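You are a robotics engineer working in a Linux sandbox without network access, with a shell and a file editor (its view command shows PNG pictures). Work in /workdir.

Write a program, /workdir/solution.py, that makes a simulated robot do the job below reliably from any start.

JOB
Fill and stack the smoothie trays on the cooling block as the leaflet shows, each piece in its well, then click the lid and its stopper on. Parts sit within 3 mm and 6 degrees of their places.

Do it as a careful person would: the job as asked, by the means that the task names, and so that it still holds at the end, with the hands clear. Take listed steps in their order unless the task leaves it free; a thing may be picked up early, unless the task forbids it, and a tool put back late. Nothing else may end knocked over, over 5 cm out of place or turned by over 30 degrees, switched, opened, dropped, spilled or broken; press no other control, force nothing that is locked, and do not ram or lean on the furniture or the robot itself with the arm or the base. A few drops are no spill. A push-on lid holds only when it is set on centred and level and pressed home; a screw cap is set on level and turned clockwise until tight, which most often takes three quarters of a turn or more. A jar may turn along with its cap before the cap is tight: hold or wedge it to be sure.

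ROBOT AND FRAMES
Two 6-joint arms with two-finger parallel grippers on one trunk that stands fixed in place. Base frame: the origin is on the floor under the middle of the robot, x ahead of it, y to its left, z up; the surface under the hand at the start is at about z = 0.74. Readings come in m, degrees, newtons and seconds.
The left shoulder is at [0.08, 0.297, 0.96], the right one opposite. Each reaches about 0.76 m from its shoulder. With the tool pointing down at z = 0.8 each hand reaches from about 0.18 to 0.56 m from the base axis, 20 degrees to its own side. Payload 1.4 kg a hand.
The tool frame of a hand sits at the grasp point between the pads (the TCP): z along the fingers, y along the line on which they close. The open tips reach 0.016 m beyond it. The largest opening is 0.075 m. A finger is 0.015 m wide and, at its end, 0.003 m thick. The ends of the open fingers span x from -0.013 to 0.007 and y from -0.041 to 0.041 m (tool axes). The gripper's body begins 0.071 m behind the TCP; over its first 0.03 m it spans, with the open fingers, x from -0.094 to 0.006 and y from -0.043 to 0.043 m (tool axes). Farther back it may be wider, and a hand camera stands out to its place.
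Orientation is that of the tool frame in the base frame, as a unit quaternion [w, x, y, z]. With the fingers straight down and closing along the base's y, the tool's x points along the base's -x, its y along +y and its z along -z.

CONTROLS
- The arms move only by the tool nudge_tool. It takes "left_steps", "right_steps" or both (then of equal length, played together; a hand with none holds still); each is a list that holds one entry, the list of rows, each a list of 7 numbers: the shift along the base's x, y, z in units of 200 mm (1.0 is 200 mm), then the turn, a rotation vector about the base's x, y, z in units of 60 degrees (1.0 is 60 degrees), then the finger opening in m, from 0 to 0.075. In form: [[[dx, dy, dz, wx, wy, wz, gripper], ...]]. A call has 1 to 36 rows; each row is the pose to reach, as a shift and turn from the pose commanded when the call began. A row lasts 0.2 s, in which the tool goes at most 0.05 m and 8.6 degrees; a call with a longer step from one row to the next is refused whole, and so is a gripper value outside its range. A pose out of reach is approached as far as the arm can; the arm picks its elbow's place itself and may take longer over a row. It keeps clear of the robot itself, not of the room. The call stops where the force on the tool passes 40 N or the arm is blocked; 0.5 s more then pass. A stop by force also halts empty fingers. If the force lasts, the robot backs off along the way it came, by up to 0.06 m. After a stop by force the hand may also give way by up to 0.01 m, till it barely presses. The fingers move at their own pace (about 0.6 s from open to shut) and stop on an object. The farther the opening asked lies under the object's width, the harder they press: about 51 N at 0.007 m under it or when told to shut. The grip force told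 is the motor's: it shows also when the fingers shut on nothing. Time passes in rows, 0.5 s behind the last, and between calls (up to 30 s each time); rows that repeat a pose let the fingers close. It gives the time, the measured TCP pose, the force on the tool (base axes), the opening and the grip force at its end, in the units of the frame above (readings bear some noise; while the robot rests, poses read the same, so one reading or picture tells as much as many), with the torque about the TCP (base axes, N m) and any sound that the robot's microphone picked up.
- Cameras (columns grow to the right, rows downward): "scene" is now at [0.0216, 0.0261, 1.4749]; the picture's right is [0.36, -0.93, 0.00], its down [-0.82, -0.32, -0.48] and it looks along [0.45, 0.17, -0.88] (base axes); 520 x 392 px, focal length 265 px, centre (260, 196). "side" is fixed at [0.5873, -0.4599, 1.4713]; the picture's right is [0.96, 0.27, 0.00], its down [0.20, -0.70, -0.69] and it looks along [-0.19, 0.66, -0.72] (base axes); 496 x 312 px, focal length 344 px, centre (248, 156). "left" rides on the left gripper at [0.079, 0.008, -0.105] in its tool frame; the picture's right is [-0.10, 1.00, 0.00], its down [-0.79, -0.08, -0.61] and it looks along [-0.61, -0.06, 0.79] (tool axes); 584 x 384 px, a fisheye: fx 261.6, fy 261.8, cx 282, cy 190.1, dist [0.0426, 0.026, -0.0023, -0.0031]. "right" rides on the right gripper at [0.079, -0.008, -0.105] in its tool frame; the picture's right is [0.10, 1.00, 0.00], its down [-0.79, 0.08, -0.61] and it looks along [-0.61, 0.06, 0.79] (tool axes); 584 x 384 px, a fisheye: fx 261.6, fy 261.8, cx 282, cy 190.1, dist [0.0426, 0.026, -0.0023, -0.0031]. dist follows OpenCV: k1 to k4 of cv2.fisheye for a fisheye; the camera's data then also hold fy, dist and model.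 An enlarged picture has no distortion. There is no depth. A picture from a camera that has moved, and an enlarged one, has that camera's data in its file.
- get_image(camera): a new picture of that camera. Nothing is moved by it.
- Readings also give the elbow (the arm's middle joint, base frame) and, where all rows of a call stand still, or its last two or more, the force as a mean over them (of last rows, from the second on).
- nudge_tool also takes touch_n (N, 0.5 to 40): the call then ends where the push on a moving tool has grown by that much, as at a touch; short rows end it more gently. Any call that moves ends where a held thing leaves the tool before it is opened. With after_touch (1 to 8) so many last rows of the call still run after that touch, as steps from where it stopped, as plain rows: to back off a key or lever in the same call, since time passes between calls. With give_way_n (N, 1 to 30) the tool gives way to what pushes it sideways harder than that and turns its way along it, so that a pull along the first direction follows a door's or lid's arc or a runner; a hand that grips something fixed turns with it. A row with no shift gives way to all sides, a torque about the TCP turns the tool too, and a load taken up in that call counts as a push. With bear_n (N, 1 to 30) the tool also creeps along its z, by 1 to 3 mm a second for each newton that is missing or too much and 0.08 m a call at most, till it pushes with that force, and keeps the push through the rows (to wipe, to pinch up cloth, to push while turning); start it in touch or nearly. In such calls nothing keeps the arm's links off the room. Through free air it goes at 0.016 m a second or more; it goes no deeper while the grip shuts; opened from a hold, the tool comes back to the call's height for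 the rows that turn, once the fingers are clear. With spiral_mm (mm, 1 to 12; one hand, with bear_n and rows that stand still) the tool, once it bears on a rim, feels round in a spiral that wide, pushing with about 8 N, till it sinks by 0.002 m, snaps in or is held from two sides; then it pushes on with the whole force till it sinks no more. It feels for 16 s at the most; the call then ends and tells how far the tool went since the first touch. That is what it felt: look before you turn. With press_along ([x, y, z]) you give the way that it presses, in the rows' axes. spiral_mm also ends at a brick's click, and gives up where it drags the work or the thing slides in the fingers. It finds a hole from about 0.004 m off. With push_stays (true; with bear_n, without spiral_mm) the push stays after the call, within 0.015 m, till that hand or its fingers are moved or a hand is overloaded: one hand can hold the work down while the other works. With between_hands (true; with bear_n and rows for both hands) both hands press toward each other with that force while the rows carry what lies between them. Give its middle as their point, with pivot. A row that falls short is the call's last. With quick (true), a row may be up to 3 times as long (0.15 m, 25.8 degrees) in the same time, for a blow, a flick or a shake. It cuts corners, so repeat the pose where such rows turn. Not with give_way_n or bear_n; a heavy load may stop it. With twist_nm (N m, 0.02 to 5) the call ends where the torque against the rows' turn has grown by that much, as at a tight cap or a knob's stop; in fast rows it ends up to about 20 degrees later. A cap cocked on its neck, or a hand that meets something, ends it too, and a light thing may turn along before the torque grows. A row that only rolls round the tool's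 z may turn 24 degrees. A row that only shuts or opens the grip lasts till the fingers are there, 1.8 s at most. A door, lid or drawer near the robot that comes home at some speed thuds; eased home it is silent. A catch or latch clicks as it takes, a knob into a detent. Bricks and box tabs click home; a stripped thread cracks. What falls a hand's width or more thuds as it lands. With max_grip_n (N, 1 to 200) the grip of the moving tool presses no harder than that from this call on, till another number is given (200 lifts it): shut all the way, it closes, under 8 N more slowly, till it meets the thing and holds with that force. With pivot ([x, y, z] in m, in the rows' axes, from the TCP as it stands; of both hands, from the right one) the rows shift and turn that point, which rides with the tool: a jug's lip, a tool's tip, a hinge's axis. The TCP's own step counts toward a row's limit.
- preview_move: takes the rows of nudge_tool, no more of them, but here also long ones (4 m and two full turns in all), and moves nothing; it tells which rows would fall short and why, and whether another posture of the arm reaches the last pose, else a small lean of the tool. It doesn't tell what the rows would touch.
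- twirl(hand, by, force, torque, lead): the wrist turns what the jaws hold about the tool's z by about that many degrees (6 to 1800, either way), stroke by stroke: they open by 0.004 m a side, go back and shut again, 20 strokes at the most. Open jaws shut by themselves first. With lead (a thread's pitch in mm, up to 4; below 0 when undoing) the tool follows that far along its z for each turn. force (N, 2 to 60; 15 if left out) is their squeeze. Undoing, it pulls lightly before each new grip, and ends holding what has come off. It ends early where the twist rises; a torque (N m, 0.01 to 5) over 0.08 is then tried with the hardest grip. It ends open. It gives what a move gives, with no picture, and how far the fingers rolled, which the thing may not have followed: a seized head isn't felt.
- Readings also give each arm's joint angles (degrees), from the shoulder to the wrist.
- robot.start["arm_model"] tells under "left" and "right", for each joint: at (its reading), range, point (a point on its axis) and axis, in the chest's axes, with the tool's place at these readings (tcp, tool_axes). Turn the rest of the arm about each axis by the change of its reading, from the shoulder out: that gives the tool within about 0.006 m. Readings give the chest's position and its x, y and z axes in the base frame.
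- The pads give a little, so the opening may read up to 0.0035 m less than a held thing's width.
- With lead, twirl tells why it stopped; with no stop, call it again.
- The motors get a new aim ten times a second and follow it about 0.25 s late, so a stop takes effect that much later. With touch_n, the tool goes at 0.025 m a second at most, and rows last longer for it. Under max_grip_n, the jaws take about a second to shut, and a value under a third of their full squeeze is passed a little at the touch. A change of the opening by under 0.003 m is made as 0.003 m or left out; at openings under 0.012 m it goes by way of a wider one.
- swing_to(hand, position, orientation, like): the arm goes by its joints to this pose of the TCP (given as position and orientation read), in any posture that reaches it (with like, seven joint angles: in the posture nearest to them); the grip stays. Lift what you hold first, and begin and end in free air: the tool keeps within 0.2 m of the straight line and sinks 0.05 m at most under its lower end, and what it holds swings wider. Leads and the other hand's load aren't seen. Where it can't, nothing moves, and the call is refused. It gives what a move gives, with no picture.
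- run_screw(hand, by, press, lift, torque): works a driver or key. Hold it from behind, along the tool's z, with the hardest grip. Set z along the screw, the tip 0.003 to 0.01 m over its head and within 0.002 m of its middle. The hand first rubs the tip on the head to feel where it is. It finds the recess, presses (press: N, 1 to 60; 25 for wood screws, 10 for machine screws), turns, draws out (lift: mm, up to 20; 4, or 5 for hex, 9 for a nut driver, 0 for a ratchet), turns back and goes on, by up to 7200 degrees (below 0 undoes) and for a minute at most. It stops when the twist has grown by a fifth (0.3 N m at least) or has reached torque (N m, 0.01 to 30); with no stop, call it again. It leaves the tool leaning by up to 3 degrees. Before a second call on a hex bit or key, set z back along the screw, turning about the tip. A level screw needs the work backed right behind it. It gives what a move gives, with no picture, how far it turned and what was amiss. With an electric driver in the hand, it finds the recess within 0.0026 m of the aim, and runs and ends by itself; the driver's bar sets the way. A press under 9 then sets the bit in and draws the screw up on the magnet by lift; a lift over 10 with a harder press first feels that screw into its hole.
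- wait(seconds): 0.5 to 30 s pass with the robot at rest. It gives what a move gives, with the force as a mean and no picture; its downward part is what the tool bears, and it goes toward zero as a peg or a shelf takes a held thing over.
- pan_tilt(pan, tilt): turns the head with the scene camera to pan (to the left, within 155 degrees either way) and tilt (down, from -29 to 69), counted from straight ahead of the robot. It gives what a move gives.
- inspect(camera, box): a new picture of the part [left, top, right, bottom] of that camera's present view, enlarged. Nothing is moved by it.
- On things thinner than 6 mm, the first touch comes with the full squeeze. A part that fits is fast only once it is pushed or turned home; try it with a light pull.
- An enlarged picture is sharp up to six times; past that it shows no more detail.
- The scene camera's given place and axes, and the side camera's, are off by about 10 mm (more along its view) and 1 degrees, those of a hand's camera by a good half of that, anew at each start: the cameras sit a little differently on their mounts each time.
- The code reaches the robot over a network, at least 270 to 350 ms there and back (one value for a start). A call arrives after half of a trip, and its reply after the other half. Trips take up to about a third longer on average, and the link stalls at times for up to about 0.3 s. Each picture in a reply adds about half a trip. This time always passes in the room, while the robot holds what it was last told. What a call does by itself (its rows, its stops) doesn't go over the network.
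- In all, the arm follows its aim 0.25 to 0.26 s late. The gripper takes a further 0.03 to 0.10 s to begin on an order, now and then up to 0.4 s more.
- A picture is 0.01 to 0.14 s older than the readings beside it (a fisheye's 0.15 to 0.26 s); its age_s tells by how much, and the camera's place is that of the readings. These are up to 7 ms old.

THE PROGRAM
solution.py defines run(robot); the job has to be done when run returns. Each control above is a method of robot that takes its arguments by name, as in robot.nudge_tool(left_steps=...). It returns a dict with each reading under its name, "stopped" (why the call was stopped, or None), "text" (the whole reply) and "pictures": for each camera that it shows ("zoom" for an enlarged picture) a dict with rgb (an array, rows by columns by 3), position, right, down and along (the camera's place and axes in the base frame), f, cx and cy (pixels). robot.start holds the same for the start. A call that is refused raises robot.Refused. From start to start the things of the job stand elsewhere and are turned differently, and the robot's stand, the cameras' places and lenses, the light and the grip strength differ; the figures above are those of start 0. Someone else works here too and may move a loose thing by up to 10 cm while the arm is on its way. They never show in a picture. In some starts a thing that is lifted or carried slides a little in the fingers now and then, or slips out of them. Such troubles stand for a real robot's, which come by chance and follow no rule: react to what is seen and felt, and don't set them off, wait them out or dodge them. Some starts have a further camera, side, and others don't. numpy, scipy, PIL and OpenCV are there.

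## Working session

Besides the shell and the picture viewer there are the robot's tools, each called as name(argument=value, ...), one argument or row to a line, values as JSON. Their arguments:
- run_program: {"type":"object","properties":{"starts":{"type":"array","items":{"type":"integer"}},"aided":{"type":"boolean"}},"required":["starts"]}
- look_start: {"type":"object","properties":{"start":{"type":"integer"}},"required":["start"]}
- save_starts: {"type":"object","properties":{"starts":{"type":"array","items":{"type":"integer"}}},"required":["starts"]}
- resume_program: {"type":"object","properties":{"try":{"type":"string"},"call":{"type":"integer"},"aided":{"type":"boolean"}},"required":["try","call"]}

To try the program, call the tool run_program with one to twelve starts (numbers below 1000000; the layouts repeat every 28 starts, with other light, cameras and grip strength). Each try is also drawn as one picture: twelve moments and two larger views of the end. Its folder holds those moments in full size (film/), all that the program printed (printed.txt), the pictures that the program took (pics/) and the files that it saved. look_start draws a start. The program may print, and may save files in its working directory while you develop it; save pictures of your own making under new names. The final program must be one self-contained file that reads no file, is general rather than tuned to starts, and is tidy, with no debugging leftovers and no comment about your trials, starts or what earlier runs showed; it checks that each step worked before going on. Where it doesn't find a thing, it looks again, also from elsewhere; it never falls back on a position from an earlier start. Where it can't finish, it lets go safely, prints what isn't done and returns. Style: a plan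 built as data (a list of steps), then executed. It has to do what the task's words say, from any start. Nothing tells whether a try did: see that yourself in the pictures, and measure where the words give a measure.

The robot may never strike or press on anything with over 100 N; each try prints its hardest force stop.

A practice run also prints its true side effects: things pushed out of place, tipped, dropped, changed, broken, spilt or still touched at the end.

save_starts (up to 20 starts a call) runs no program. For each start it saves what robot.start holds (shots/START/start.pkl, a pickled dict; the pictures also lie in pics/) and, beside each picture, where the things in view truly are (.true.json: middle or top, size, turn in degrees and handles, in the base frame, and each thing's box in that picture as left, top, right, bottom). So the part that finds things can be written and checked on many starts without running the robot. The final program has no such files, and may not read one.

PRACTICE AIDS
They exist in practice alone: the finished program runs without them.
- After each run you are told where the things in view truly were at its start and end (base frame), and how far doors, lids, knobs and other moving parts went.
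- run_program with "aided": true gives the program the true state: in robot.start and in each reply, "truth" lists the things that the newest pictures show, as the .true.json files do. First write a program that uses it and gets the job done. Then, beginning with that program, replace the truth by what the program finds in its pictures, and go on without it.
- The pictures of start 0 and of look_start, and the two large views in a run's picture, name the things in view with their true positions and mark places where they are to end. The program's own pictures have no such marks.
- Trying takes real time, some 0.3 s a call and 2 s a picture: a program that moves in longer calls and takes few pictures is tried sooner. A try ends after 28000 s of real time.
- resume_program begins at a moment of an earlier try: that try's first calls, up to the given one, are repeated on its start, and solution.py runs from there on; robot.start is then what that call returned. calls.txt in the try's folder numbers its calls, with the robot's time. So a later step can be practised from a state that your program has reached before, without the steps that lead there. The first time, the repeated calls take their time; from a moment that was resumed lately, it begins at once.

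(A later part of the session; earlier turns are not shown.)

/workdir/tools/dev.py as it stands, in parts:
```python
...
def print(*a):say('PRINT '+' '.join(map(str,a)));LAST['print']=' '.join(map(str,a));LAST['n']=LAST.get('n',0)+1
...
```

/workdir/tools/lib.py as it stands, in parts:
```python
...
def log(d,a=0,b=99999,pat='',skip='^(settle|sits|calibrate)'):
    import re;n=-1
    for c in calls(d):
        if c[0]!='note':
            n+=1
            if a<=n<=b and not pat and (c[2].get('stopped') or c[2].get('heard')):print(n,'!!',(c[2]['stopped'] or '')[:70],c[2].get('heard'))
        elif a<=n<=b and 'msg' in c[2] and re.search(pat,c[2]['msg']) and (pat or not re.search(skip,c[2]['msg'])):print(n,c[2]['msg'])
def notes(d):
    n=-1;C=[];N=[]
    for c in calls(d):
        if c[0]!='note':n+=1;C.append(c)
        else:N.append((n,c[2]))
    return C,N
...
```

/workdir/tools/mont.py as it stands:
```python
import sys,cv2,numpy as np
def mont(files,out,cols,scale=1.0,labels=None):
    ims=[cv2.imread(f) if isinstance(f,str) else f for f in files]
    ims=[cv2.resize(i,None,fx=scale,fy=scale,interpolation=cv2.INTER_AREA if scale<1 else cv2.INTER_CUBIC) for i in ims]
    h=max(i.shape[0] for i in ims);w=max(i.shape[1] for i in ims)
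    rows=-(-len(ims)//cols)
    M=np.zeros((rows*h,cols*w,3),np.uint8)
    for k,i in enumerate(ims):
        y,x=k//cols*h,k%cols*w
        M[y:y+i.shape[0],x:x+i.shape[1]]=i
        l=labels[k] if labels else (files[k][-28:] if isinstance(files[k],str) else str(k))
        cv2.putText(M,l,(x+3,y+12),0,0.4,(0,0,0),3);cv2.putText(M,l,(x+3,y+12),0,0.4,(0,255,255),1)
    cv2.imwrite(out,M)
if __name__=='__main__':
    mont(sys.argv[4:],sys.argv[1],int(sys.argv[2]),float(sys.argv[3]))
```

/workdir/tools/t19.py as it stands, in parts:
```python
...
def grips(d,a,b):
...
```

```bash
cd /workdir; tools/r tools/grade.py 046; grep -n "^def \|^class " tools/lib.py tools/t19.py
```

```text
046_start295 calls 1284 t 2537 snaps 1 thuds [] | true 12 off 1.8/3.2 yaw 1 tilt 0 | -1+0+0 +0+0-0 -1-1+0 | seen 3.0mm 1.5deg
    166 banana yellow (middle): (left hand): held thing left tool
    261 green on yellow: green is not hand as it should be
    693 apricot pink (round 1): fingers did not close on apricot
    1283 Not done: stopper on lid
046_start298 calls 881 t 1731 snaps 2 thuds [] | true 12 off 0.8/2.2 yaw 1 tilt 0 | -1+0+0 -1+1-0 -1+0+0 | seen 1.4mm 1.3deg
    880 All steps are done.
046_start301 calls 1145 t 2176 snaps 2 thuds [] | true 12 off 0.9/1.5 yaw 1 tilt 0 | -1+1+0 +0+0-0 -1+1+0 | seen 1.9mm 7.1deg
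    269 date yellow (long 2): fingers did not close on date
    1144 All steps are done.
046_start302 calls 948 t 1837 snaps 2 thuds [] | true 12 off 1.0/2.3 yaw 0 tilt 0 | +0-1+0 +0+0-0 -1-1+0 | seen 2.9mm 1.5deg
    947 All steps are done.
046_start303 calls 2258 t 4034 snaps 0 thuds [] | true 11 off 1.4/2.2 yaw 1 tilt 0 | +0+1+0 -1+0-0 -1+0+0 | seen 2.5mm 1.6deg
    615 date pink (long 1): no date is within reach
    689 date pink (long 2): no date is within reach ,699 ,710 ,722 ,732
    758 date pink (long 2): (right hand): held thing left tool
    842 date pink (long 2): fingers did not close on date
    1005 apricot pink (round 2): (left hand): held thing left tool
    1104 apricot pink (round 2): no apricot is in sight ,1198 ,1294 ,1388 ,1483 ,1579 ,1675 ,1771 ,1867 ,1964 ,2060 ,2156 ,2251
    2257 Not done: apricot pink (round 2); lid on pink; stopper on lid
046_start305 calls 944 t 1858 snaps 2 thuds [] | true 12 off 1.2/2.1 yaw 1 tilt 0 | +0+0+0 +1+1-0 -1+0+0 | seen 1.5mm 4.5deg
    494 banana green (round 2): banana is not hand as it should be
    943 All steps are done.
046_start307 calls 1403 t 2670 snaps 2 thuds [] | true 12 off 1.1/2.0 yaw 1 tilt 0 | +0-1+0 -1+0-0 +0-1+0 | seen 2.0mm 1.8deg
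    259 banana yellow (round 2): fingers did not get round banana
    648 banana green (round 2): (right hand): held thing left tool
    1130 apricot pink (round 2): fingers did not close on apricot
    1244 lid on pink: lid did not click ,1270
    1402 All steps are done.
046_start308 calls 843 t 1608 snaps 2 thuds [] | true 12 off 1.0/1.6 yaw 1 tilt 0 | +1+0+0 +0+1-0 +0-1+0 | seen 2.1mm 4.7deg
    456 banana green (round 2): (left hand): held thing left tool
    582 date pink (long 2): fingers did not get round date
    842 All steps are done.
046_start309 calls 545 t 861 snaps 0 thuds [] | true 6 off 0.6/1.7 yaw 1 tilt 0 | -1-1+0 +0+1-0 -132+428-77 | seen 1.6mm 0.9deg
    365 nut green (long 2): nut is no longer where it was ,378 ,391 ,404 ,417 ,430 ,443 ,457 ,471
    481 nut green (long 2): no nut is within reach
    493 nut green (long 2): nut is no longer where it was ,506 ,519 ,533
    544 Not done: nut green (long 2); apricot green (middle); banana green (round 1); banana green
046_start310 calls 1238 t 2482 snaps 2 thuds [] | true 12 off 1.0/2.4 yaw 1 tilt 0 | -1+0+0 -1+1-0 -1+0+0 | seen 1.8mm 7.2deg
    154 date yellow (long 2): date is no longer where it was
    546 banana green (round 2): (left hand): held thing left tool ,589
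    783 date pink (long 1): (left hand): held thing left tool
    1237 All steps are done.
046_start311 calls 899 t 1716 snaps 2 thuds [] | true 12 off 1.0/1.8 yaw 0 tilt 0 | +0+1+0 +1+1-0 -1+0+0 | seen 1.4mm 5.1deg
    898 All steps are done.
046_start313 calls 981 t 1878 snaps 0 thuds [] | true 10 off 1.0/3.1 yaw 1 tilt 0 | +0+0+0 +0+0-0 +1+0+0 | seen 2.0mm 4.5deg
    118 date yellow (long 1): (left hand): held thing left tool
    240 banana yellow (middle): (left hand): held thing left tool
    256 banana yellow (middle): banana does not look as it did
    300 banana yellow (round 1): banana does not look as it did
    524 banana green (round 1): banana is no longer where it was
    568 banana green (round 2): banana is no longer where it was
    726 banana pink (middle): banana is no longer where it was ,738 ,749 ,760 ,774 ,790 ,806 ,821 ,836 ,850 ,865
    930 banana pink (middle): (left hand): held thing left tool ,948 ,965
    980 Not done: banana pink (middle); apricot pink (round 1); apricot pink (round 2); lid on pin
tools/lib.py:6:def draw(view,shape,pose,im=None,col=(255,255,255)):
tools/lib.py:11:def crop(im,uv,r,size=240):
tools/lib.py:13:def toolT(r,h):
tools/lib.py:15:def survey_logs():
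tools/lib.py:23:def edge_pixels(v,sh,pose,reach=.001):
tools/lib.py:27:def sdist(v,solids,pose,u):
tools/lib.py:34:def dif(a,b): return np.concatenate(difference(a,b))*MD
tools/lib.py:36:def plot(series,xr,yr,dx,dy,size=(420,280)):
tools/lib.py:43:def bundle(solids,d,colour,items,fr,sd=3,its=4):
tools/lib.py:56:def calls(d):
tools/lib.py:61:def unpack(r):
tools/lib.py:63:class Replay:
tools/lib.py:71:def qof(r,h):
tools/lib.py:73:def show(d,a=0,b=9999):
tools/lib.py:85:def pics(d,ns,cols=4,scale=.7,out='v/a.png'):
tools/lib.py:88:def lags(d,h='left',a=0,b=9999):
tools/lib.py:96:def log(d,a=0,b=99999,pat='',skip='^(settle|sits|calibrate)'):
tools/lib.py:103:def notes(d):
tools/lib.py:109:def viewof(C,n,pose,cast):return View(unpack(C[n][2])['pictures']['zoom'],pose,cast)
tools/lib.py:111:def fitpic(C,n,k,size=None):
tools/lib.py:113:def fitpics(sel,cols=4,scale=.6):
tools/lib.py:120:def moves(d,thr=.004):
tools/lib.py:135:def head(d,k=75):
tools/t19.py:3:def world(st):
tools/t19.py:22:def at(d,n):
tools/t19.py:24:def lastpic(C,n,cam):return max(i for i in range(n+1) if C[i][0]=='inspect' and C[i][1]['camera']==cam)
tools/t19.py:25:def why(room,arms,th,top=6):
tools/t19.py:35:def track(d,a,b,zmin=.8):
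tools/t19.py:44:def grips(d,a,b):
tools/t19.py:53:def lastshut(d,n):
```

```bash
cd /workdir; sed -n 22,70p tools/t19.py; sed -n 73,135p tools/lib.py
```

```text
def at(d,n):
    C,N=notes(d);return (C,N,*world([k['state'] for m,k in N if 'state' in k and m<=n][-1]))
def lastpic(C,n,cam):return max(i for i in range(n+1) if C[i][0]=='inspect' and C[i][1]['camera']==cam)
def why(room,arms,th,top=6):
    import lib
    T=Terrain(room,th);taken,held,w,c=holds(th);P=th.pose@taken
    for a in arms:
        J=a.calibration.joints(P);m=joint_margin(J);ok=np.where(m>-3*DEG)[0];R=[]
        for i in ok:
            cr=T.crowding(P[i:i+1],hand_points(w[i]+GRIPS[th.kind].opening))[0]
            rd=transform(a.calibration.base@forward(J[i]),np.vstack([PALM,HAND_CAMERA]));op=(rd[:,::2]-[PLATE_EDGE,PLATE_TOP]).max(-1).min()
            R.append((cr+25*((.024-op).clip(0)/.016)**2+c[i]+10*(m[i]<0),cr,op*1e3,w[i]*1e3,c[i],tilt_of(P[i])/DEG,*J[i]/DEG))
        print(a.side,len(ok));print(np.array(sorted(R)[:top]).round(0))
def track(d,a,b,zmin=.8):
    C,N=notes(d);prev={}
    for n in range(a,min(b,len(C))):
        out=[]
        for i,t in enumerate(C[n][2].get('truth') or []):
            key=(i,t['name']);v=(*np.round(np.array(t['centre'])*1e3).astype(int).tolist(),int(t['yaw']),int(t['tilt']))
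            if t['centre'][2]>zmin and prev.get(key)!=v and (key in prev or t['size'][0]>.1):out.append(f"{t['name'].split()[0][:4]}{i}{v}".replace(' ',''))
            prev[key]=v
        if out:print(n,*out)
def grips(d,a,b):
    C,N=notes(d);out=[]
    for n in range(a,b+1):
        c=C[n]
        if c[0]=='nudge_tool':h='left' if 'left_steps' in c[1] else 'right';o=f"{c[1][h+'_steps'][0][-1][-1]*1e3:.1f}"
        elif c[0]=='swing_to':h=c[1]['hand'];o='SW'
        else:continue
        out.append(f"{n}:{o}>{c[2][h+'_finger_gap']*1e3:.1f}/{c[2][h+'_finger_force']}"+('!' if c[2]['stopped'] else ''))
    print(d[9:],*out)
def lastshut(d,n):
    C,N=notes(d);return max(m for m,k in N if m<=n and k.get('msg','').startswith('shut'))
def show(d,a=0,b=9999):
    n=-1
    for c in calls(d):
        if c[0]=='note':
            if a<=n<=b and 'msg' in c[2]:print('   #',c[2]['msg'])
            continue
        n+=1
        if not a<=n<=b:continue
        if c[0]=='nudge_tool':
            h='left' if 'left_steps' in c[1] else 'right';r=c[2];rows=np.array(c[1][h+'_steps'][0]);f=lambda v,k=1:' '.join(f'{x:.{k}f}' for x in v)
            print(n,h[0],len(rows),'d',f(rows[-1,:3]*200),'| p',f(np.array(r[h+'_position'])*1e3),'| q',f(qof(r,h)),'| F',f(r[h+'_contact_force'],0),'| g',round(r[h+'_finger_gap']*1e3,1),r[h+'_finger_force'],r['stopped'] or '',r.get('sound',''))
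        else:print(n,c[0],c[1].get('camera',''))
def pics(d,ns,cols=4,scale=.7,out='v/a.png'):
    L=[c for c in calls(d) if c[0]!='note'];ns=[n for n in ns if n<len(L) and L[n][2]['pictures']]
    mont([list(unpack(L[n][2])['pictures'].values())[0]['rgb'][...,::-1] for n in ns],out,cols,scale,[str(n) for n in ns])
def lags(d,h='left',a=0,b=9999):
    B=frame(ARM_BASES[h]);out=[];C=np.eye(4)
    for n,c in enumerate([c for c in calls(d) if c[0]!='note']):
        if c[0]=='swing_to' and c[1]['hand']==h:o=c[1]['orientation'];C=frame(c[1]['position'],Rotation.from_quat([*o[1:],o[0]]).as_matrix());row=np.zeros(6);k=0
        elif c[0]=='nudge_tool' and h+'_steps' in c[1]:row=np.array(c[1][h+'_steps'][0][-1]);C=moved(C,row[:3]*.2,row[3:6]*60*DEG);k=len(c[1][h+'_steps'][0])
        else:continue
        if a<=n<=b:out.append((n,k,row[:3]*200,inverse(inv(B)@C)/DEG-qof(c[2],h),dif(C,toolT(c[2],h)),c[2]))
    return out
def log(d,a=0,b=99999,pat='',skip='^(settle|sits|calibrate)'):
    import re;n=-1
    for c in calls(d):
        if c[0]!='note':
            n+=1
            if a<=n<=b and not pat and (c[2].get('stopped') or c[2].get('heard')):print(n,'!!',(c[2]['stopped'] or '')[:70],c[2].get('heard'))
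        elif a<=n<=b and 'msg' in c[2] and re.search(pat,c[2]['msg']) and (pat or not re.search(skip,c[2]['msg'])):print(n,c[2]['msg'])
def notes(d):
    n=-1;C=[];N=[]
    for c in calls(d):
        if c[0]!='note':n+=1;C.append(c)
        else:N.append((n,c[2]))
    return C,N
def viewof(C,n,pose,cast):return View(unpack(C[n][2])['pictures']['zoom'],pose,cast)
SH={s.colour:s for k,s in SHAPES.items() if k!='stopper'}
def fitpic(C,n,k,size=None):
    v=viewof(C,n,*k['view']);sh=SHAPES[k['kind']] if 'kind' in k else SH[k['colour']];im=draw(v,sh,k['pose'],draw(v,sh,k['start'],col=(255,0,0)));return im
def fitpics(sel,cols=4,scale=.6):
    ims=[];lab=[]
    for d,ns in sel.items():
        C,N=notes(d)
        for n,k in N:
            if n in ns and 'view' in k:ims.append(fitpic(C,n,k));lab.append(f"{d[9:]}:{n} {k['sup']:.2f}")
    mont(ims,'v/a.png',cols,scale,lab)
def moves(d,thr=.004):
    """truth changes of things that are far from both TCPs or not held"""
    C,N=notes(d);prev=None;out=[]
    for n,c in enumerate(C):
        r=c[2]
        if 'left_position' in r:last=r
        t=r.get('truth')
        if not t:continue
        if prev and len(prev)==len(t):
            for a,b in zip(prev,t):
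                dd=norm(np.subtract(a['centre'],b['centre']))
                held=any(l[h+'_finger_force']>1.5 and norm(np.subtract(l[h+'_position'],x['centre']))<b['size'][0] for h in('left','right') for l,x in((last,b),))
                if a['name']==b['name'] and dd>thr and not held:out.append(f"{n} t={last['time_s']:.0f} {b['name']} {a['centre']}->{b['centre']} tilt {b['tilt']}")
        prev=t
    return out
def head(d,k=75):
```

```bash
cd /workdir; cat > tools/t26.py <<'E'
from t19 import *
def softs(d):
    C,N=notes(d);R=[];kind=None
    for n,k in N:
        m=k.get('msg','')
        if m.startswith('approach'):h,kind=m.split()[1:3];w=m.split(' w ')[1].split()[0];tl=float(m.split('tilt ')[1].split()[0])
        if m.startswith('shut') and kind in('banana','date'):
            o=C[n][1][h+'_steps'][0][-1][-1];G=[];i=n;k0=n
            while 'max_grip_n' in C[k0-2][1]:k0-=2
            while i<len(C):
                c=C[i]
                if c[0]=='nudge_tool' and h+'_steps' in c[1] and c[1][h+'_steps'][0][-1][-1]!=o:break
                if h+'_finger_gap' in c[2] and c[0]!='inspect':G.append((i,c[2][h+'_finger_gap']*1e3,c[2][h+'_finger_force'],bool(c[2]['stopped'])))
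                i+=1
            R.append(dict(d=d,n=n,h=h,kind=kind,w=float(w),tilt=tl,o=o*1e3,G=np.array(G),re=(n-k0)//2,g0=C[n-1][2][h+'_finger_gap']*1e3))
    return R
if __name__=='__main__':
  for r in sys.argv[1:]:
    for d in sorted(glob.glob(f'runs/{r}*')):
        print(d[14:],*[f"{x['n']}{x['h'][0]}{x['kind'][0]}{'T'*(48<x['tilt']<132)}{'+'*x['re']} {x['G'][0,1]:.1f}/{x['G'][0,2]}"+(f" max{x['G'][:,2].max()}" if x['G'][:,2].max()>x['G'][0,2]+.6 else '')+(f" >{x['G'][-1,1]:.1f}/{x['G'][-1,2]}" if abs(x['G'][-1,2]-x['G'][0,2])>.9 else '')+'!'*int(x['G'][:,3].sum())+';' for x in softs(d[5:])])
E
tools/r tools/t26.py 046_start295 046_start303 046_start307 046_start310 046_start313 046_start298
```

```text
295 96ld 19.0/3.3; 128rd 19.5/2.2; 163lb 29.5/2.2 >29.0/0.0!; 188lb 29.5/2.1; 222lb 29.3/3.3; 442rb 29.5/2.0; 475rb 29.3/3.3; 545rd 19.5/2.0; 567rd 19.2/3.0 max3.7; 591ld 39.0/2.7; 622rd 19.0/4.0; 658rb 29.5/2.7;
303 100ld 19.2/3.7; 135ld 18.9/4.5; 170ld 19.2/2.2; 207lb 29.7/2.4; 248lb 29.4/3.5; 282lb 29.7/2.4; 514lb 29.7/2.2; 549lb 29.4/3.1; 631rd 19.2/3.4 max4.5; 659ld 19.2/3.6 max4.4; 751rdT 17.0/2.2 max54.9 >15.7/0.1!; 780ldT 38.9/4.2; 807ld 19.2/2.7; 840ld 28.1/4.6; 860ld 18.9/4.3; 897lb 29.4/3.2;
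307 105ld 19.1/2.9 max3.6; 148ld 19.4/2.3; 185lb 29.9/1.3 max2.5; 222lb 29.3/3.3; 280lb 29.9/2.0; 318lb 29.3/2.9; 613lb 29.3/3.3; 668rb 29.5/2.1 max3.1; 694lb 29.9/1.8; 769rd 19.3/3.1; 797ld 19.1/2.8 max3.5; 832rd 38.9/3.1; 861ld 19.1/4.1; 906rb++++ 26.5/2.1; 946lb++++ 26.6/2.1;
310 98rd 19.2/3.2; 121ld 19.1/3.3 max4.6; 170ld 19.4/2.2; 205lb 29.8/1.9; 248lb 29.3/3.7; 284lb 29.6/1.8 max2.5; 513lb 29.3/3.4; 566rb 29.6/2.4; 608lb 29.6/2.6; 683rdT 39.9/1.6; 721rd 39.3/1.8; 753rdT 38.9/3.7; 805rd 19.2/2.0 max2.7; 833ld 19.2/4.7; 871ldT 38.7/3.0 max3.7; 898ldT 39.3/2.1; 925ld 19.5/2.0 max2.7; 969lb+++++ 26.3/2.5; 1009lb++++ 26.7/1.7;
313 106ld+ 18.4/5.3 max17.0 >17.3/16.4!; 159ld 19.0/2.2 max3.5; 197ld 19.4/1.8 max2.5; 237lb 29.6/2.2 >29.2/0.1!; 271lb 29.6/1.5; 318lb 29.2/3.2; 352lb 29.6/2.7; 541lb 29.2/2.0 max3.0; 586lb 29.6/1.8 max2.7; 661ld 19.0/3.4; 697ld 19.4/2.4; 880ld 19.0/3.1 max3.8; 914lb 29.2/1.6 max2.4!!!;
298 93ld 19.1/3.6; 122ld 18.9/3.6 max4.6; 155lb 29.4/2.5 max3.6; 188lb 29.9/1.9; 223lb 29.2/2.5 max3.2; 477lb 29.7/1.9; 510lb 29.2/3.3; 577rd 19.1/4.0; 600ld 19.1/4.0; 633rd 18.9/4.4 >18.9/3.5; 671rb 29.4/2.7;
```

```bash
cd /workdir; tools/r <<'E'
from t19 import *
grips('046_start295',160,170);log('046_start295',150,190)
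grips('046_start307',643,655);log('046_start307',636,670)
grips('046_start310',541,552);grips('046_start310',584,594);grips('046_start310',778,788)
grips('046_start303',748,764);grips('046_start313',102,124);grips('046_start313',234,246);grips('046_start313',912,968)
grips('046_start308',452,460)
for a in (179,239,305,364):grips('045_start293',a-4,a+3)
C,N=notes('046_start307');print(C[648][2]['text'][:900])
E
```

```text
295 160:42.0>42.0/0.0 161:42.0>42.0/0.1 162:42.0>42.0/0.1 163:29.0>29.5/2.2 164:29.0>29.5/2.8 166:29.0>29.0/0.0! 167:29.0>29.0/0.0 168:42.0>42.0/0.0 169:42.0>42.0/0.1 170:SW>42.0/0.1
154 survey b/y ban6 apr3 dat4 nut2 sto1 yel1 gre1 pin1 lid1 hol1
154 === banana in the yellow tray (middle)
154 choose left banana at [381.4 -65.3 760.0] yaw 122 tilt 0.0 cost 1.2 w 0.031 lean 15 direct True
158 resting banana sup 0.63 [379.0 -63.1 759.2] yaw 124 tilt 0.4 floors [0.750]
158 approach left banana at [379.0 -63.1 759.2] yaw 124 tilt 0.4 cost 1.3 w 0.031 lean 15 direct True
163 shut gap 29.5 force 2.2
165 check_hold banana sup 0.68 d [0.2 -0.0 0.1 -0.7 0.7 0.1]
166 !! stopped in row 11 (left hand): the held thing left the tool; the comma None
166 PRINT banana in the yellow tray (middle): the left arm did not get there: stopped in row 11 (left hand): the held thing left the tool; the commanded pose is now the measured one
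177 survey b/y ban6 apr3 dat4 nut2 sto1 yel1 gre1 pin1 lid1 hol1
177 === banana in the yellow tray (round 1)
177 choose left banana at [380.3 -119.4 760.0] yaw 73 tilt 0.0 cost 2.4 w 0.031 lean 23 direct True
182 resting banana sup 0.61 [378.4 -116.4 759.0] yaw 72 tilt 0.4 floors [0.750]
182 approach left banana at [378.4 -116.4 759.0] yaw 72 tilt 0.4 cost 2.5 w 0.031 lean 22 direct True
188 shut gap 29.5 force 2.1
190 check_hold banana sup 0.65 d [0.0 -0.1 0.0 -0.5 1.5 0.6]
307 643:42.0>42.3/0.1 644:42.0>42.3/0.0 645:42.0>42.3/0.1 646:42.0>42.3/0.0 647:42.0>42.3/0.1 648:29.0>29.2/0.1! 649:42.0>42.1/0.1 650:42.0>42.1/0.0 651:SW>42.1/0.0 652:42.0>42.1/0.1
637 survey b/y/g ban3 apr3 dat2 nut2 sto1 gre1 pin1 lid1 hol1
637 === banana in the green tray (round 2)
637 choose right banana at [369.2 -238.0 760.0] yaw 161 tilt 0.0 cost 5.1 w 0.031 lean 0 direct False
641 resting banana sup 0.65 [363.9 -237.2 758.4] yaw 161 tilt 0.3 floors [0.750]
641 approach right banana at [363.9 -237.2 758.4] yaw 161 tilt 0.3 cost 5.1 w 0.031 lean 0 direct False
648 !! stopped in row 9 (right hand): the held thing left the tool; the comma None
648 PRINT banana in the green tray (round 2): the right arm did not get there: stopped in row 9 (right hand): the held thing left the tool; the commanded pose is now the measured one
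659 survey b/y/g ban3 apr3 dat2 nut2 sto1 gre1 pin1 lid1 hol1
659 === banana in the green tray (round 2)
659 choose right banana at [425.2 -182.8 760.0] yaw 165 tilt 0.0 cost 5.2 w 0.031 lean 8 direct False
663 resting banana sup 0.64 [419.6 -182.4 758.3] yaw 161 tilt 0.4 floors [0.750]
663 approach right banana at [419.6 -182.4 758.3] yaw 161 tilt 0.4 cost 5.5 w 0.031 lean 7 direct False
668 shut gap 29.5 force 2.1
670 check_hold banana sup 0.68 d [0.5 0.0 0.5 0.2 2.5 0.2]
310 541:SW>42.3/0.1 543:42.0>42.3/0.1 544:42.0>42.3/0.0 545:42.0>42.3/0.1 546:29.0>28.5/0.3! 547:42.0>41.6/0.0 548:42.0>41.6/0.1 549:SW>41.6/0.0 550:42.0>41.6/0.0 551:42.0>41.6/0.1
310 584:42.0>41.6/0.1 585:SW>41.6/0.1 587:42.0>41.6/0.0 588:42.0>41.6/0.1 589:29.0>29.3/2.9! 590:42.0>42.3/0.0 591:42.0>42.3/0.0 592:SW>42.3/0.0 593:42.0>42.3/0.0
310 778:51.6>51.1/0.1 779:51.6>51.1/0.0 780:51.6>51.1/0.0 781:51.6>51.1/0.0 782:51.6>51.1/0.1 783:38.6>38.7/3.3! 784:51.6>51.7/0.1 785:51.6>51.7/0.1 786:SW>51.7/0.1 787:51.6>51.7/0.0 788:51.6>51.7/0.0
303 748:28.6>28.1/0.0 749:28.6>28.1/0.1 750:28.6>28.1/0.4 751:15.6>17.0/2.2 752:15.6>17.0/3.1 754:15.6>17.0/2.3 755:SW>17.0/3.3 757:15.6>17.0/2.8 758:15.6>12.2/54.9! 759:15.6>15.7/0.1 760:28.6>28.6/0.0 761:28.6>28.6/0.0 762:SW>28.6/0.0 763:28.6>28.6/0.0 764:28.6>28.6/0.0
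313 102:31.6>31.3/0.0 103:31.6>31.3/0.1 104:18.6>19.7/0.7 105:30.9>30.6/0.1 106:17.9>18.4/5.3 107:17.9>18.4/5.2 109:17.9>18.4/5.8 110:SW>18.4/5.4 113:17.9>18.4/5.5 114:17.9>18.4/5.3 117:17.9>18.7/5.5 118:17.9>17.7/17.0! 119:17.9>17.7/16.9 120:17.9>17.7/16.8 121:SW>17.7/16.4 122:17.9>17.3/16.8 124:17.9>17.3/16.6
313 234:42.0>42.5/0.1 235:42.0>42.5/0.0 236:42.0>42.5/0.1 237:29.0>29.6/2.2 238:29.0>29.6/1.8 240:29.0>29.2/0.2! 241:29.0>29.2/0.1 242:42.0>42.5/0.0 243:42.0>42.5/0.0 244:SW>42.5/0.1 245:42.0>42.5/0.1
313 912:42.0>42.2/0.1 913:42.0>42.2/0.0 914:29.0>29.2/1.6 915:29.0>29.2/2.2 917:29.0>29.2/2.0 918:29.0>29.2/1.8 919:SW>29.2/2.2 922:29.0>29.2/2.3 923:29.0>29.2/1.9 924:29.0>29.2/1.7 927:29.0>29.2/2.0 928:29.0>29.2/2.1 929:29.0>29.2/1.3 930:29.0>29.2/1.8! 931:29.0>29.2/1.6 932:29.0>29.2/1.9 933:SW>29.2/1.5 934:29.0>29.2/2.2 937:29.0>29.2/1.5 938:SW>29.2/2.1 941:29.0>29.2/1.6 942:29.0>29.2/1.7 943:29.0>29.2/1.7 946:29.0>29.2/1.0 947:29.0>29.2/1.2 948:29.0>29.2/0.9! 949:29.0>29.2/1.9 950:29.0>29.2/1.8 951:SW>29.2/1.9 952:29.0>29.2/1.4 954:29.0>29.2/1.7 955:SW>29.2/1.7 958:29.0>29.2/2.0 959:29.0>29.2/1.2 960:29.0>29.2/1.6 963:29.0>29.2/0.8 964:29.0>29.2/1.2 965:29.0>29.2/2.0! 966:29.0>29.2/1.7 967:29.0>29.2/1.8 968:SW>29.2/1.8
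308 452:42.0>41.6/0.1 453:42.0>41.6/0.1 454:42.0>41.6/0.1 455:42.0>41.6/0.0 456:29.0>29.2/2.9! 457:42.0>42.2/0.0 458:42.0>42.2/0.1 459:SW>42.2/0.1 460:42.0>42.2/0.0
293 176:42.0>41.4/0.1 177:42.0>41.4/0.0 178:42.0>41.4/0.1 179:29.0>29.2/3.5! 180:42.0>42.1/0.0 181:42.0>42.1/0.0 182:SW>42.1/0.0
293 236:42.0>41.4/0.1 237:42.0>41.4/0.0 238:42.0>41.4/0.0 239:29.0>29.2/3.2! 240:42.0>42.1/0.0 241:42.0>42.1/0.0 242:SW>42.1/0.2
293 301:42.0>41.8/0.1 302:42.0>41.8/0.0 303:42.0>41.8/0.0 304:42.0>41.8/0.1 305:29.0>29.2/3.6! 306:42.0>42.1/0.1 307:42.0>42.1/0.0 308:SW>42.1/0.0
293 360:42.0>41.8/0.1 361:42.0>41.8/0.0 362:42.0>41.8/0.1 363:42.0>41.8/0.0 364:29.0>29.2/2.8! 365:42.0>42.1/0.0 366:42.0>42.1/0.1 367:SW>42.1/0.0
time_s: 1196.8
left_position: [-0.0257, 0.5332, 0.9777]
left_orientation: [0.004, 0.818, -0.575, 0.004]
left_contact_force: [-0.8, 1.1, 0.7]
left_mean force: [-0.62, 2.09, 0.63]
left_torque: [0.02, 0.01, -0.03]
left_finger_gap: 0.0425
left_finger_force: 0.1
left_joint angles: [-110.1, 5.0, 0.0, 100.0, 75.6, 90.1, -0.3]
left_elbow: [0.0449, 0.34, 1.223]
right_position: [0.3763, -0.2452, 0.773]
right_orientation: [-0.045, -0.096, 0.994, -0.022]
right_contact_force: [0.6, 0.0, -0.2]
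right_mean force: [0.46, 0.18, -0.35]
right_torque: [-0.01, 0.03, 0.0]
right_finger_gap: 0.0292
right_finger_force: 0.1
right_joint angles: [10.9, 39.7, 0.0, 102.1, 43.7, 92.0, -0.1]
right_elbow: [0.2448, -0.2641, 1.1631]
right joints allow a turn about the tool's z of: [120.0, -120.0]
chest position: [-0.0, 0.0001, 0.9599]
chest axes: [[1.0, 0.0, 0.0], [0.0, 1.0, 0.0], [0.0, 0.0, 1.0]]
head pan, tilt: [17.9, 58
```

```bash
cd /workdir; ls runs | grep -E "^04[0-2]" | tr '\n' ' '; tools/r <<'E'
from t19 import *
d=sorted(glob.glob('runs/040*'))[0][5:];C,N=notes(d);out=[];t=0
for n,c in enumerate(C):
    if c[0]=='nudge_tool':
        h='left' if 'left_steps' in c[1] else 'right';r=c[1][h+'_steps'][0]
        out.append(f"{'['+str(c[1]['max_grip_n'])+']' if 'max_grip_n' in c[1] else ''}{r[-1][-1]*1e3:.1f}x{len(r)}>{c[2][h+'_finger_gap']*1e3:.1f}"+(f"/{c[2][h+'_finger_force']}" if c[2][h+'_finger_force']>.25 else '')+f"({c[2]['time_s']-t:.1f})")
    t=c[2].get('time_s',t)
print(d,len(out));print(*out[:170])
E
```

```text
040_start6 041_start158 041_start162 041_start165 041_start6 041_start9 042_start158 042_start165 042_start6 042_start9 040_start6 209
[200]50.0x2>50.0(1.1) [200]40.0x3>40.0(1.7) [200]39.8x5>40.0(1.8) 39.8x2>40.0(1.2) [200]50.0x2>50.0(1.3) [200]40.0x3>40.0(1.6) [200]39.6x5>40.0(1.9) 39.6x2>40.0(1.2) [200]50.0x2>50.0(1.3) [200]40.0x3>40.0(1.6) [200]39.3x5>40.0(1.9) 39.3x2>40.0(1.3) [200]50.0x2>50.0(1.4) [200]40.0x3>40.0(1.6) [200]39.0x5>40.0(1.9) 39.0x2>40.0(1.2) [200]50.0x2>50.0(1.4) [200]40.0x3>40.0(1.7) [200]38.6x5>40.0(1.8) 38.6x2>40.0(1.3) [200]50.0x2>50.0(1.6) [200]40.0x3>40.0(1.6) [200]38.0x5>37.0(1.9) 38.0x2>37.0(1.2) [200]50.0x2>50.0(1.4) [200]40.0x3>40.0(1.7) [200]37.4x5>37.0(1.8) 37.4x2>37.0(1.2) [200]50.0x2>50.0(1.5) [200]40.0x3>40.0(1.4) [200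]36.8x5>37.0(1.8) 36.8x2>37.0(1.2) [200]50.0x2>50.0(1.5) [200]40.0x3>40.0(1.7) [200]36.0x5>35.9(1.8) 36.0x2>35.9(1.3) [200]50.0x2>50.0(1.4) [200]40.0x3>40.0(1.6) [200]35.0x5>35.1(2.0) 35.0x2>35.1(1.3) [200]50.0x2>50.0(1.4) [200]40.0x3>40.0(1.6) [200]33.0x5>32.9(2.0) 33.0x2>32.9(1.3) [200]50.0x2>50.0(1.4) [200]40.0x3>40.0(1.6) [200]40.2x5>40.0(1.9) 40.2x2>40.0(1.2) [200]50.0x2>50.0(1.5) [200]40.0x3>40.0(1.6) [200]40.4x5>40.0(1.9) 40.4x2>40.0(1.2) [200]50.0x2>50.0(1.5) [200]40.0x3>40.0(1.8) [200]40.7x5>40.0(1.8) 40.7x2>40.0(1.2) [200]50.0x2>50.0(1.7) [200]40.0x3>40.0(1.6) [200]41.0x5>40.0(1.8) 41.0x2>40.0(1.2) [200]50.0x2>50.0(1.5) [200]40.0x3>40.0(1.4) [200]41.4x5>40.0(1.8) 41.4x2>40.0(1.3) [200]50.0x2>50.0(1.4) [200]40.0x3>40.0(1.7) [200]42.0x5>42.9(1.8) 42.0x2>42.9(1.2) [200]50.0x2>50.0(1.4) [200]40.0x3>40.0(1.6) [200]42.6x5>42.9(1.9) 42.6x2>42.9(1.2) [200]50.0x2>50.0(1.5) [200]40.0x3>40.0(1.6) [200]43.2x5>42.9(1.8) 43.2x2>42.9(1.3) [200]50.0x2>50.0(1.5) [200]40.0x3>40.0(1.7) [200]44.0x5>44.0(1.8) 44.0x2>44.0(1.2) [200]50.0x2>50.0(1.4) [200]40.0x3>40.0(1.8) [200]45.0x5>45.1(1.8) 45.0x2>45.1(1.2) [200]50.0x2>50.0(1.2) [200]40.0x3>40.0(1.6) [200]47.0x5>47.0(2.0) 47.0x2>47.0(1.3) [200]50.0x2>50.0(1.2) [200]40.0x3>40.0(1.6) [1]39.8x5>40.0(1.9) 39.8x2>40.0(1.3) [200]50.0x2>50.0(1.5) [200]40.0x3>40.0(1.6) [1]39.6x5>40.0(1.8) 39.6x2>40.0(1.2) [200]50.0x2>50.0(1.5) [200]40.0x3>40.0(1.6) [1]39.3x5>37.0(2.4) 39.3x2>40.0(1.8) [200]50.0x2>50.0(1.2) [200]40.0x3>40.0(1.4) [1]39.0x5>37.0(2.4) 39.0x2>36.7(1.8) [200]50.0x2>49.7(1.3) [200]40.0x3>39.7(1.6) [1]38.6x5>38.9(1.8) 38.6x2>38.9(1.2) [200]50.0x2>49.7(1.5) [200]40.0x3>39.7(1.7) [1]38.0x5>36.7(1.8) 38.0x2>36.7(1.2) [200]50.0x2>49.7(1.4) [200]40.0x3>39.7(1.7) [1]37.4x5>36.7(1.8) 37.4x2>36.7(1.3) [200]50.0x2>49.7(1.4) [200]40.0x3>39.7(2.0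) [1]36.8x5>35.9(1.8) 36.8x2>35.9(1.3) [200]50.0x2>49.7(1.4) [200]40.0x3>39.7(1.7) [1]36.0x5>35.9(1.8) 36.0x2>35.9(1.3) [200]50.0x2>49.7(1.5) [200]40.0x3>39.7(1.6) [1]35.0x5>35.6/1.7(2.4) 35.0x2>32.7(1.7) [200]50.0x2>49.7(1.5) [200]40.0x3>39.7(1.6) [1]33.0x5>32.7(2.0) 33.0x2>32.7(1.3) [200]50.0x2>49.7(1.4) [200]40.0x3>39.7(1.6) [1]40.2x5>39.7(1.9) 40.2x2>39.7(1.2) [200]50.0x2>49.7(1.4) [200]40.0x3>39.7(1.6) [1]40.4x5>39.7(1.9) 40.4x2>39.7(1.2) [200]50.0x2>49.7(1.4) [200]40.0x3>39.7(1.6) [1]40.7x5>39.7(1.9) 40.7x2>39.7(1.2) [200]50.0x2>49.7(1.4) [200]40.0x3>39.7(1.5) [1]41.0x5>39.7(1.8) 41.0x2>39.7(1.2) [200]50.0x2>49.7(1.4) [200]40.0x3>39.7(1.7) [1]41.4x5>39.7(1.8) 41.4x2>39.7(1.2) [200]50.0x2>49.7(1.5) [200]40.0x3>39.7(1.6) [1]42.0x5>39.7(2.4) 42.0x2>39.7(1.7) [200]50.0x2>49.7(1.5) [200]40.0x3>39.7(1.7) [1]42.6x5>42.9(1.8) 42.6x2>42.9(1.2) [200]50.0x2>49.7(1.5) [200]40.0x3>39.7(1.6) [1]43.2x5>42.9(1.8) 43.2x2>42.9(1.2) [200]50.0x2>49.7(1.4) [200]40.0x3>39.7(1.6) [1]44.0x5>43.7(1.9) 44.0x2>43.7(1.2) [200]50.0x2>49.7(1.4) [200]40.0x3>39.7(1.7)
```

```bash
cd /workdir; cat >> tools/t19.py <<'E'
def gseq(d,a=0,b=9999,k=150):
    C,N=notes(d);out=[];t=0;prev=None
    for n,c in enumerate(C):
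        if c[0]=='nudge_tool' and a<=n<=b:
            h='left' if 'left_steps' in c[1] else 'right';r=c[1][h+'_steps'][0];key=(h,r[-1][-1],c[2][h+'_finger_gap'])
            if key!=prev or 'max_grip_n' in c[1] or c[2]['stopped']:out.append(f"{'['+str(c[1]['max_grip_n'])+']' if 'max_grip_n' in c[1] else ''}{r[-1][-1]*1e3:.1f}>{c[2][h+'_finger_gap']*1e3:.1f}"+(f"/{c[2][h+'_finger_force']}" if c[2][h+'_finger_force']>.25 else '')+'!'*bool(c[2]['stopped']))
            prev=key
    print(d,len(out),*out[:k])
E
tools/r <<'E'
from t19 import *
gseq('042_start6',70,k=90);gseq('042_start9',70,k=60);gseq('041_start6',70,k=45)
C,N=notes('040_start6');gseq('040_start6',len(C)-40)
E
```

```text
042_start6 141 [200]29.3>28.1/6.9 [200]29.3>28.1/6.9 [200]42.0>42.1 [200]42.0>42.1 [200]42.0>42.1 [200]42.0>42.1 [200]42.0>42.1 [200]42.0>42.1 [200]35.7>36.2 [200]32.5>32.1 [200]29.3>29.7/1.6 [200]32.6>32.7 [200]28.7>29.2/3.1 [200]28.7>29.2/3.5 [200]28.7>28.6! [200]28.7>28.6 [200]42.0>41.6 [200]42.0>41.6 [200]42.0>41.6 [200]42.0>41.6 [200]42.0>41.6 [200]42.0>41.6 [200]42.0>41.6 [200]35.7>35.6 [200]32.5>32.7 [200]29.3>28.4/7.1 [200]29.3>28.4/6.6 [200]29.3>28.4/6.1 [200]29.3>28.4/7.3 [200]29.3>28.4/7.1 [200]42.0>42.4 [200]42.0>42.4 [200]42.0>42.4 [200]42.0>42.4 [200]42.0>42.4 [200]42.0>42.4 [200]42.0>42.4 [200]35.7>35.4 [200]32.5>32.4 [200]29.3>29.7/1.9 [200]29.3>29.7/2.1 [200]29.3>29.7/1.8 [200]29.3>29.7/2.0 [200]29.3>29.7/2.1 [200]42.0>41.6 [200]42.0>41.6 [200]42.0>41.6 [200]42.0>41.6 [200]42.0>41.6 [200]42.0>41.6 [200]35.7>35.6 [200]32.5>32.7 [200]29.3>28.4/7.2 [200]29.3>28.4/7.2 [200]29.3>28.4/6.5 [200]29.3>28.4/6.7 [200]29.3>28.4/7.6 [200]42.0>42.4 [200]42.0>42.4 [200]42.0>42.4 [200]51.0>51.3 [200]31.2>31.3 [200]31.2>31.3 [200]31.2>31.3 [200]31.2>31.3 [200]31.2>31.3 [200]25.3>25.4 [200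]22.1>22.4 [200]18.9>18.1/9.4 [200]18.9>18.1/8.7 [200]18.9>18.1/9.3 [200]18.9>18.1/9.4 [200]18.9>18.1/9.2 [200]31.2>31.3 [200]31.2>31.3 [200]31.2>31.3 [200]31.2>31.3 [200]31.2>31.3 [200]31.2>31.3 [200]31.2>31.3 [200]31.2>31.3 [200]25.3>25.1 [200]22.1>22.1 [200]18.9>18.1/9.8 [200]18.9>18.1/9.9 [200]18.9>18.1/9.5 [200]18.9>18.1/9.3 [200]18.9>18.1/9.4 [200]31.2>31.3 [200]31.2>31.3
042_start9 154 [200]29.3>28.2/6.2 [200]29.3>28.2/7.1 [200]29.3>28.2/7.1 [200]42.0>42.2 [200]42.0>42.2 [200]42.0>42.2 [200]42.0>42.2 [200]42.0>42.2 [200]42.0>42.2 [200]35.7>35.2 [200]32.5>32.3 [200]29.3>28.5/6.6! [200]42.0>42.2 [200]42.0>42.2 [200]42.0>42.2 [200]42.0>42.2 [200]42.0>42.2 [200]42.0>42.2 [200]42.0>42.2 [200]35.7>35.5 [200]32.5>32.3 [200]29.3>28.2/6.7 [200]29.3>28.2/6.5 [200]29.3>28.2/7.1 [200]29.3>28.2/7.1 [200]29.3>28.2/6.5 [200]42.0>42.2 [200]42.0>42.2 [200]42.0>42.2 [200]42.0>42.2 [200]42.0>42.2 [200]42.0>42.2 [200]42.0>42.2 [200]35.7>35.2 [200]32.5>32.3 [200]29.3>29.1 [200]32.6>33.0 [200]28.7>29.1 [200]32.0>32.0 [200]28.1>28.2 [200]31.4>31.0 [200]27.5>26.9 [200]30.8>31.0 [200]26.9>26.9 [200]30.2>30.1 [200]26.3>26.2/0.5 [200]29.6>30.1 [200]25.7>24.3/5.0 [200]25.7>24.3/5.5 [200]25.7>24.3/5.6 [200]25.7>24.3/6.0 [200]25.7>24.3/5.3 [200]42.0>42.2 [200]42.0>42.2 [200]42.0>42.2 [200]42.0>42.2 [200]42.0>42.2 [200]42.0>42.2 [200]42.0>42.2 [200]42.0>42.2
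041_start6 32 42.0>42.4 [1.0]0.0>29.7/2.0 [200]29.4>29.7/2.3 42.0>41.8 [1.0]0.0>29.4/2.9 [200]28.3>28.1 41.2>41.0 [1.0]0.0>25.1/1.3 [200]24.2>20.8/11.6! 24.2>24.0 42.0>41.8 [1.0]0.0>29.4/2.1 [200]29.1>29.4/2.8 42.0>42.4 [1.0]0.0>29.7/2.2 [200]28.7>28.9/4.0 42.0>41.8 51.6>51.8 31.6>31.9 [1.0]0.0>19.4/2.6 [200]19.0>19.4/2.2 19.0>19.2/2.6 31.6>31.3 [1.0]0.0>18.9/4.2 [200]17.6>17.0! 31.6>31.1 [1.0]0.0>18.9/4.7 [200]18.3>18.9/4.5 31.6>31.9 [1.0]0.0>19.4/1.9 [200]18.4>18.9/4.2 31.6>31.9
040_start6 38 [200]40.0>39.7 [1]45.0>44.8 [200]50.0>49.7 [200]40.0>39.7 [1]47.0>46.7 [200]52.0>51.8 [200]40.0>39.7 [1]29.5>29.7 [200]52.0>51.8 [200]40.0>39.7 [1]29.0>26.7 [200]52.0>51.8 [200]40.0>39.7 [1]28.5>26.7 [200]52.0>51.8 [200]40.0>39.7 [1]28.0>26.7 [200]52.0>51.8 [200]40.0>39.7 [1]27.5>27.8 [200]52.0>51.8 [200]40.0>39.7 [1]27.0>26.7 [200]52.0>51.8 [200]40.0>39.7 [1]26.5>26.7 [200]52.0>51.8 [200]40.0>39.7 [1]26.0>26.7 [200]52.0>51.8 [200]40.0>39.7 [1]25.5>23.8 [200]52.0>51.8 [200]40.0>39.7 [1]25.0>23.8 [200]52.0>51.8 [200]40.0>39.7 [1]24.0>23.8
```

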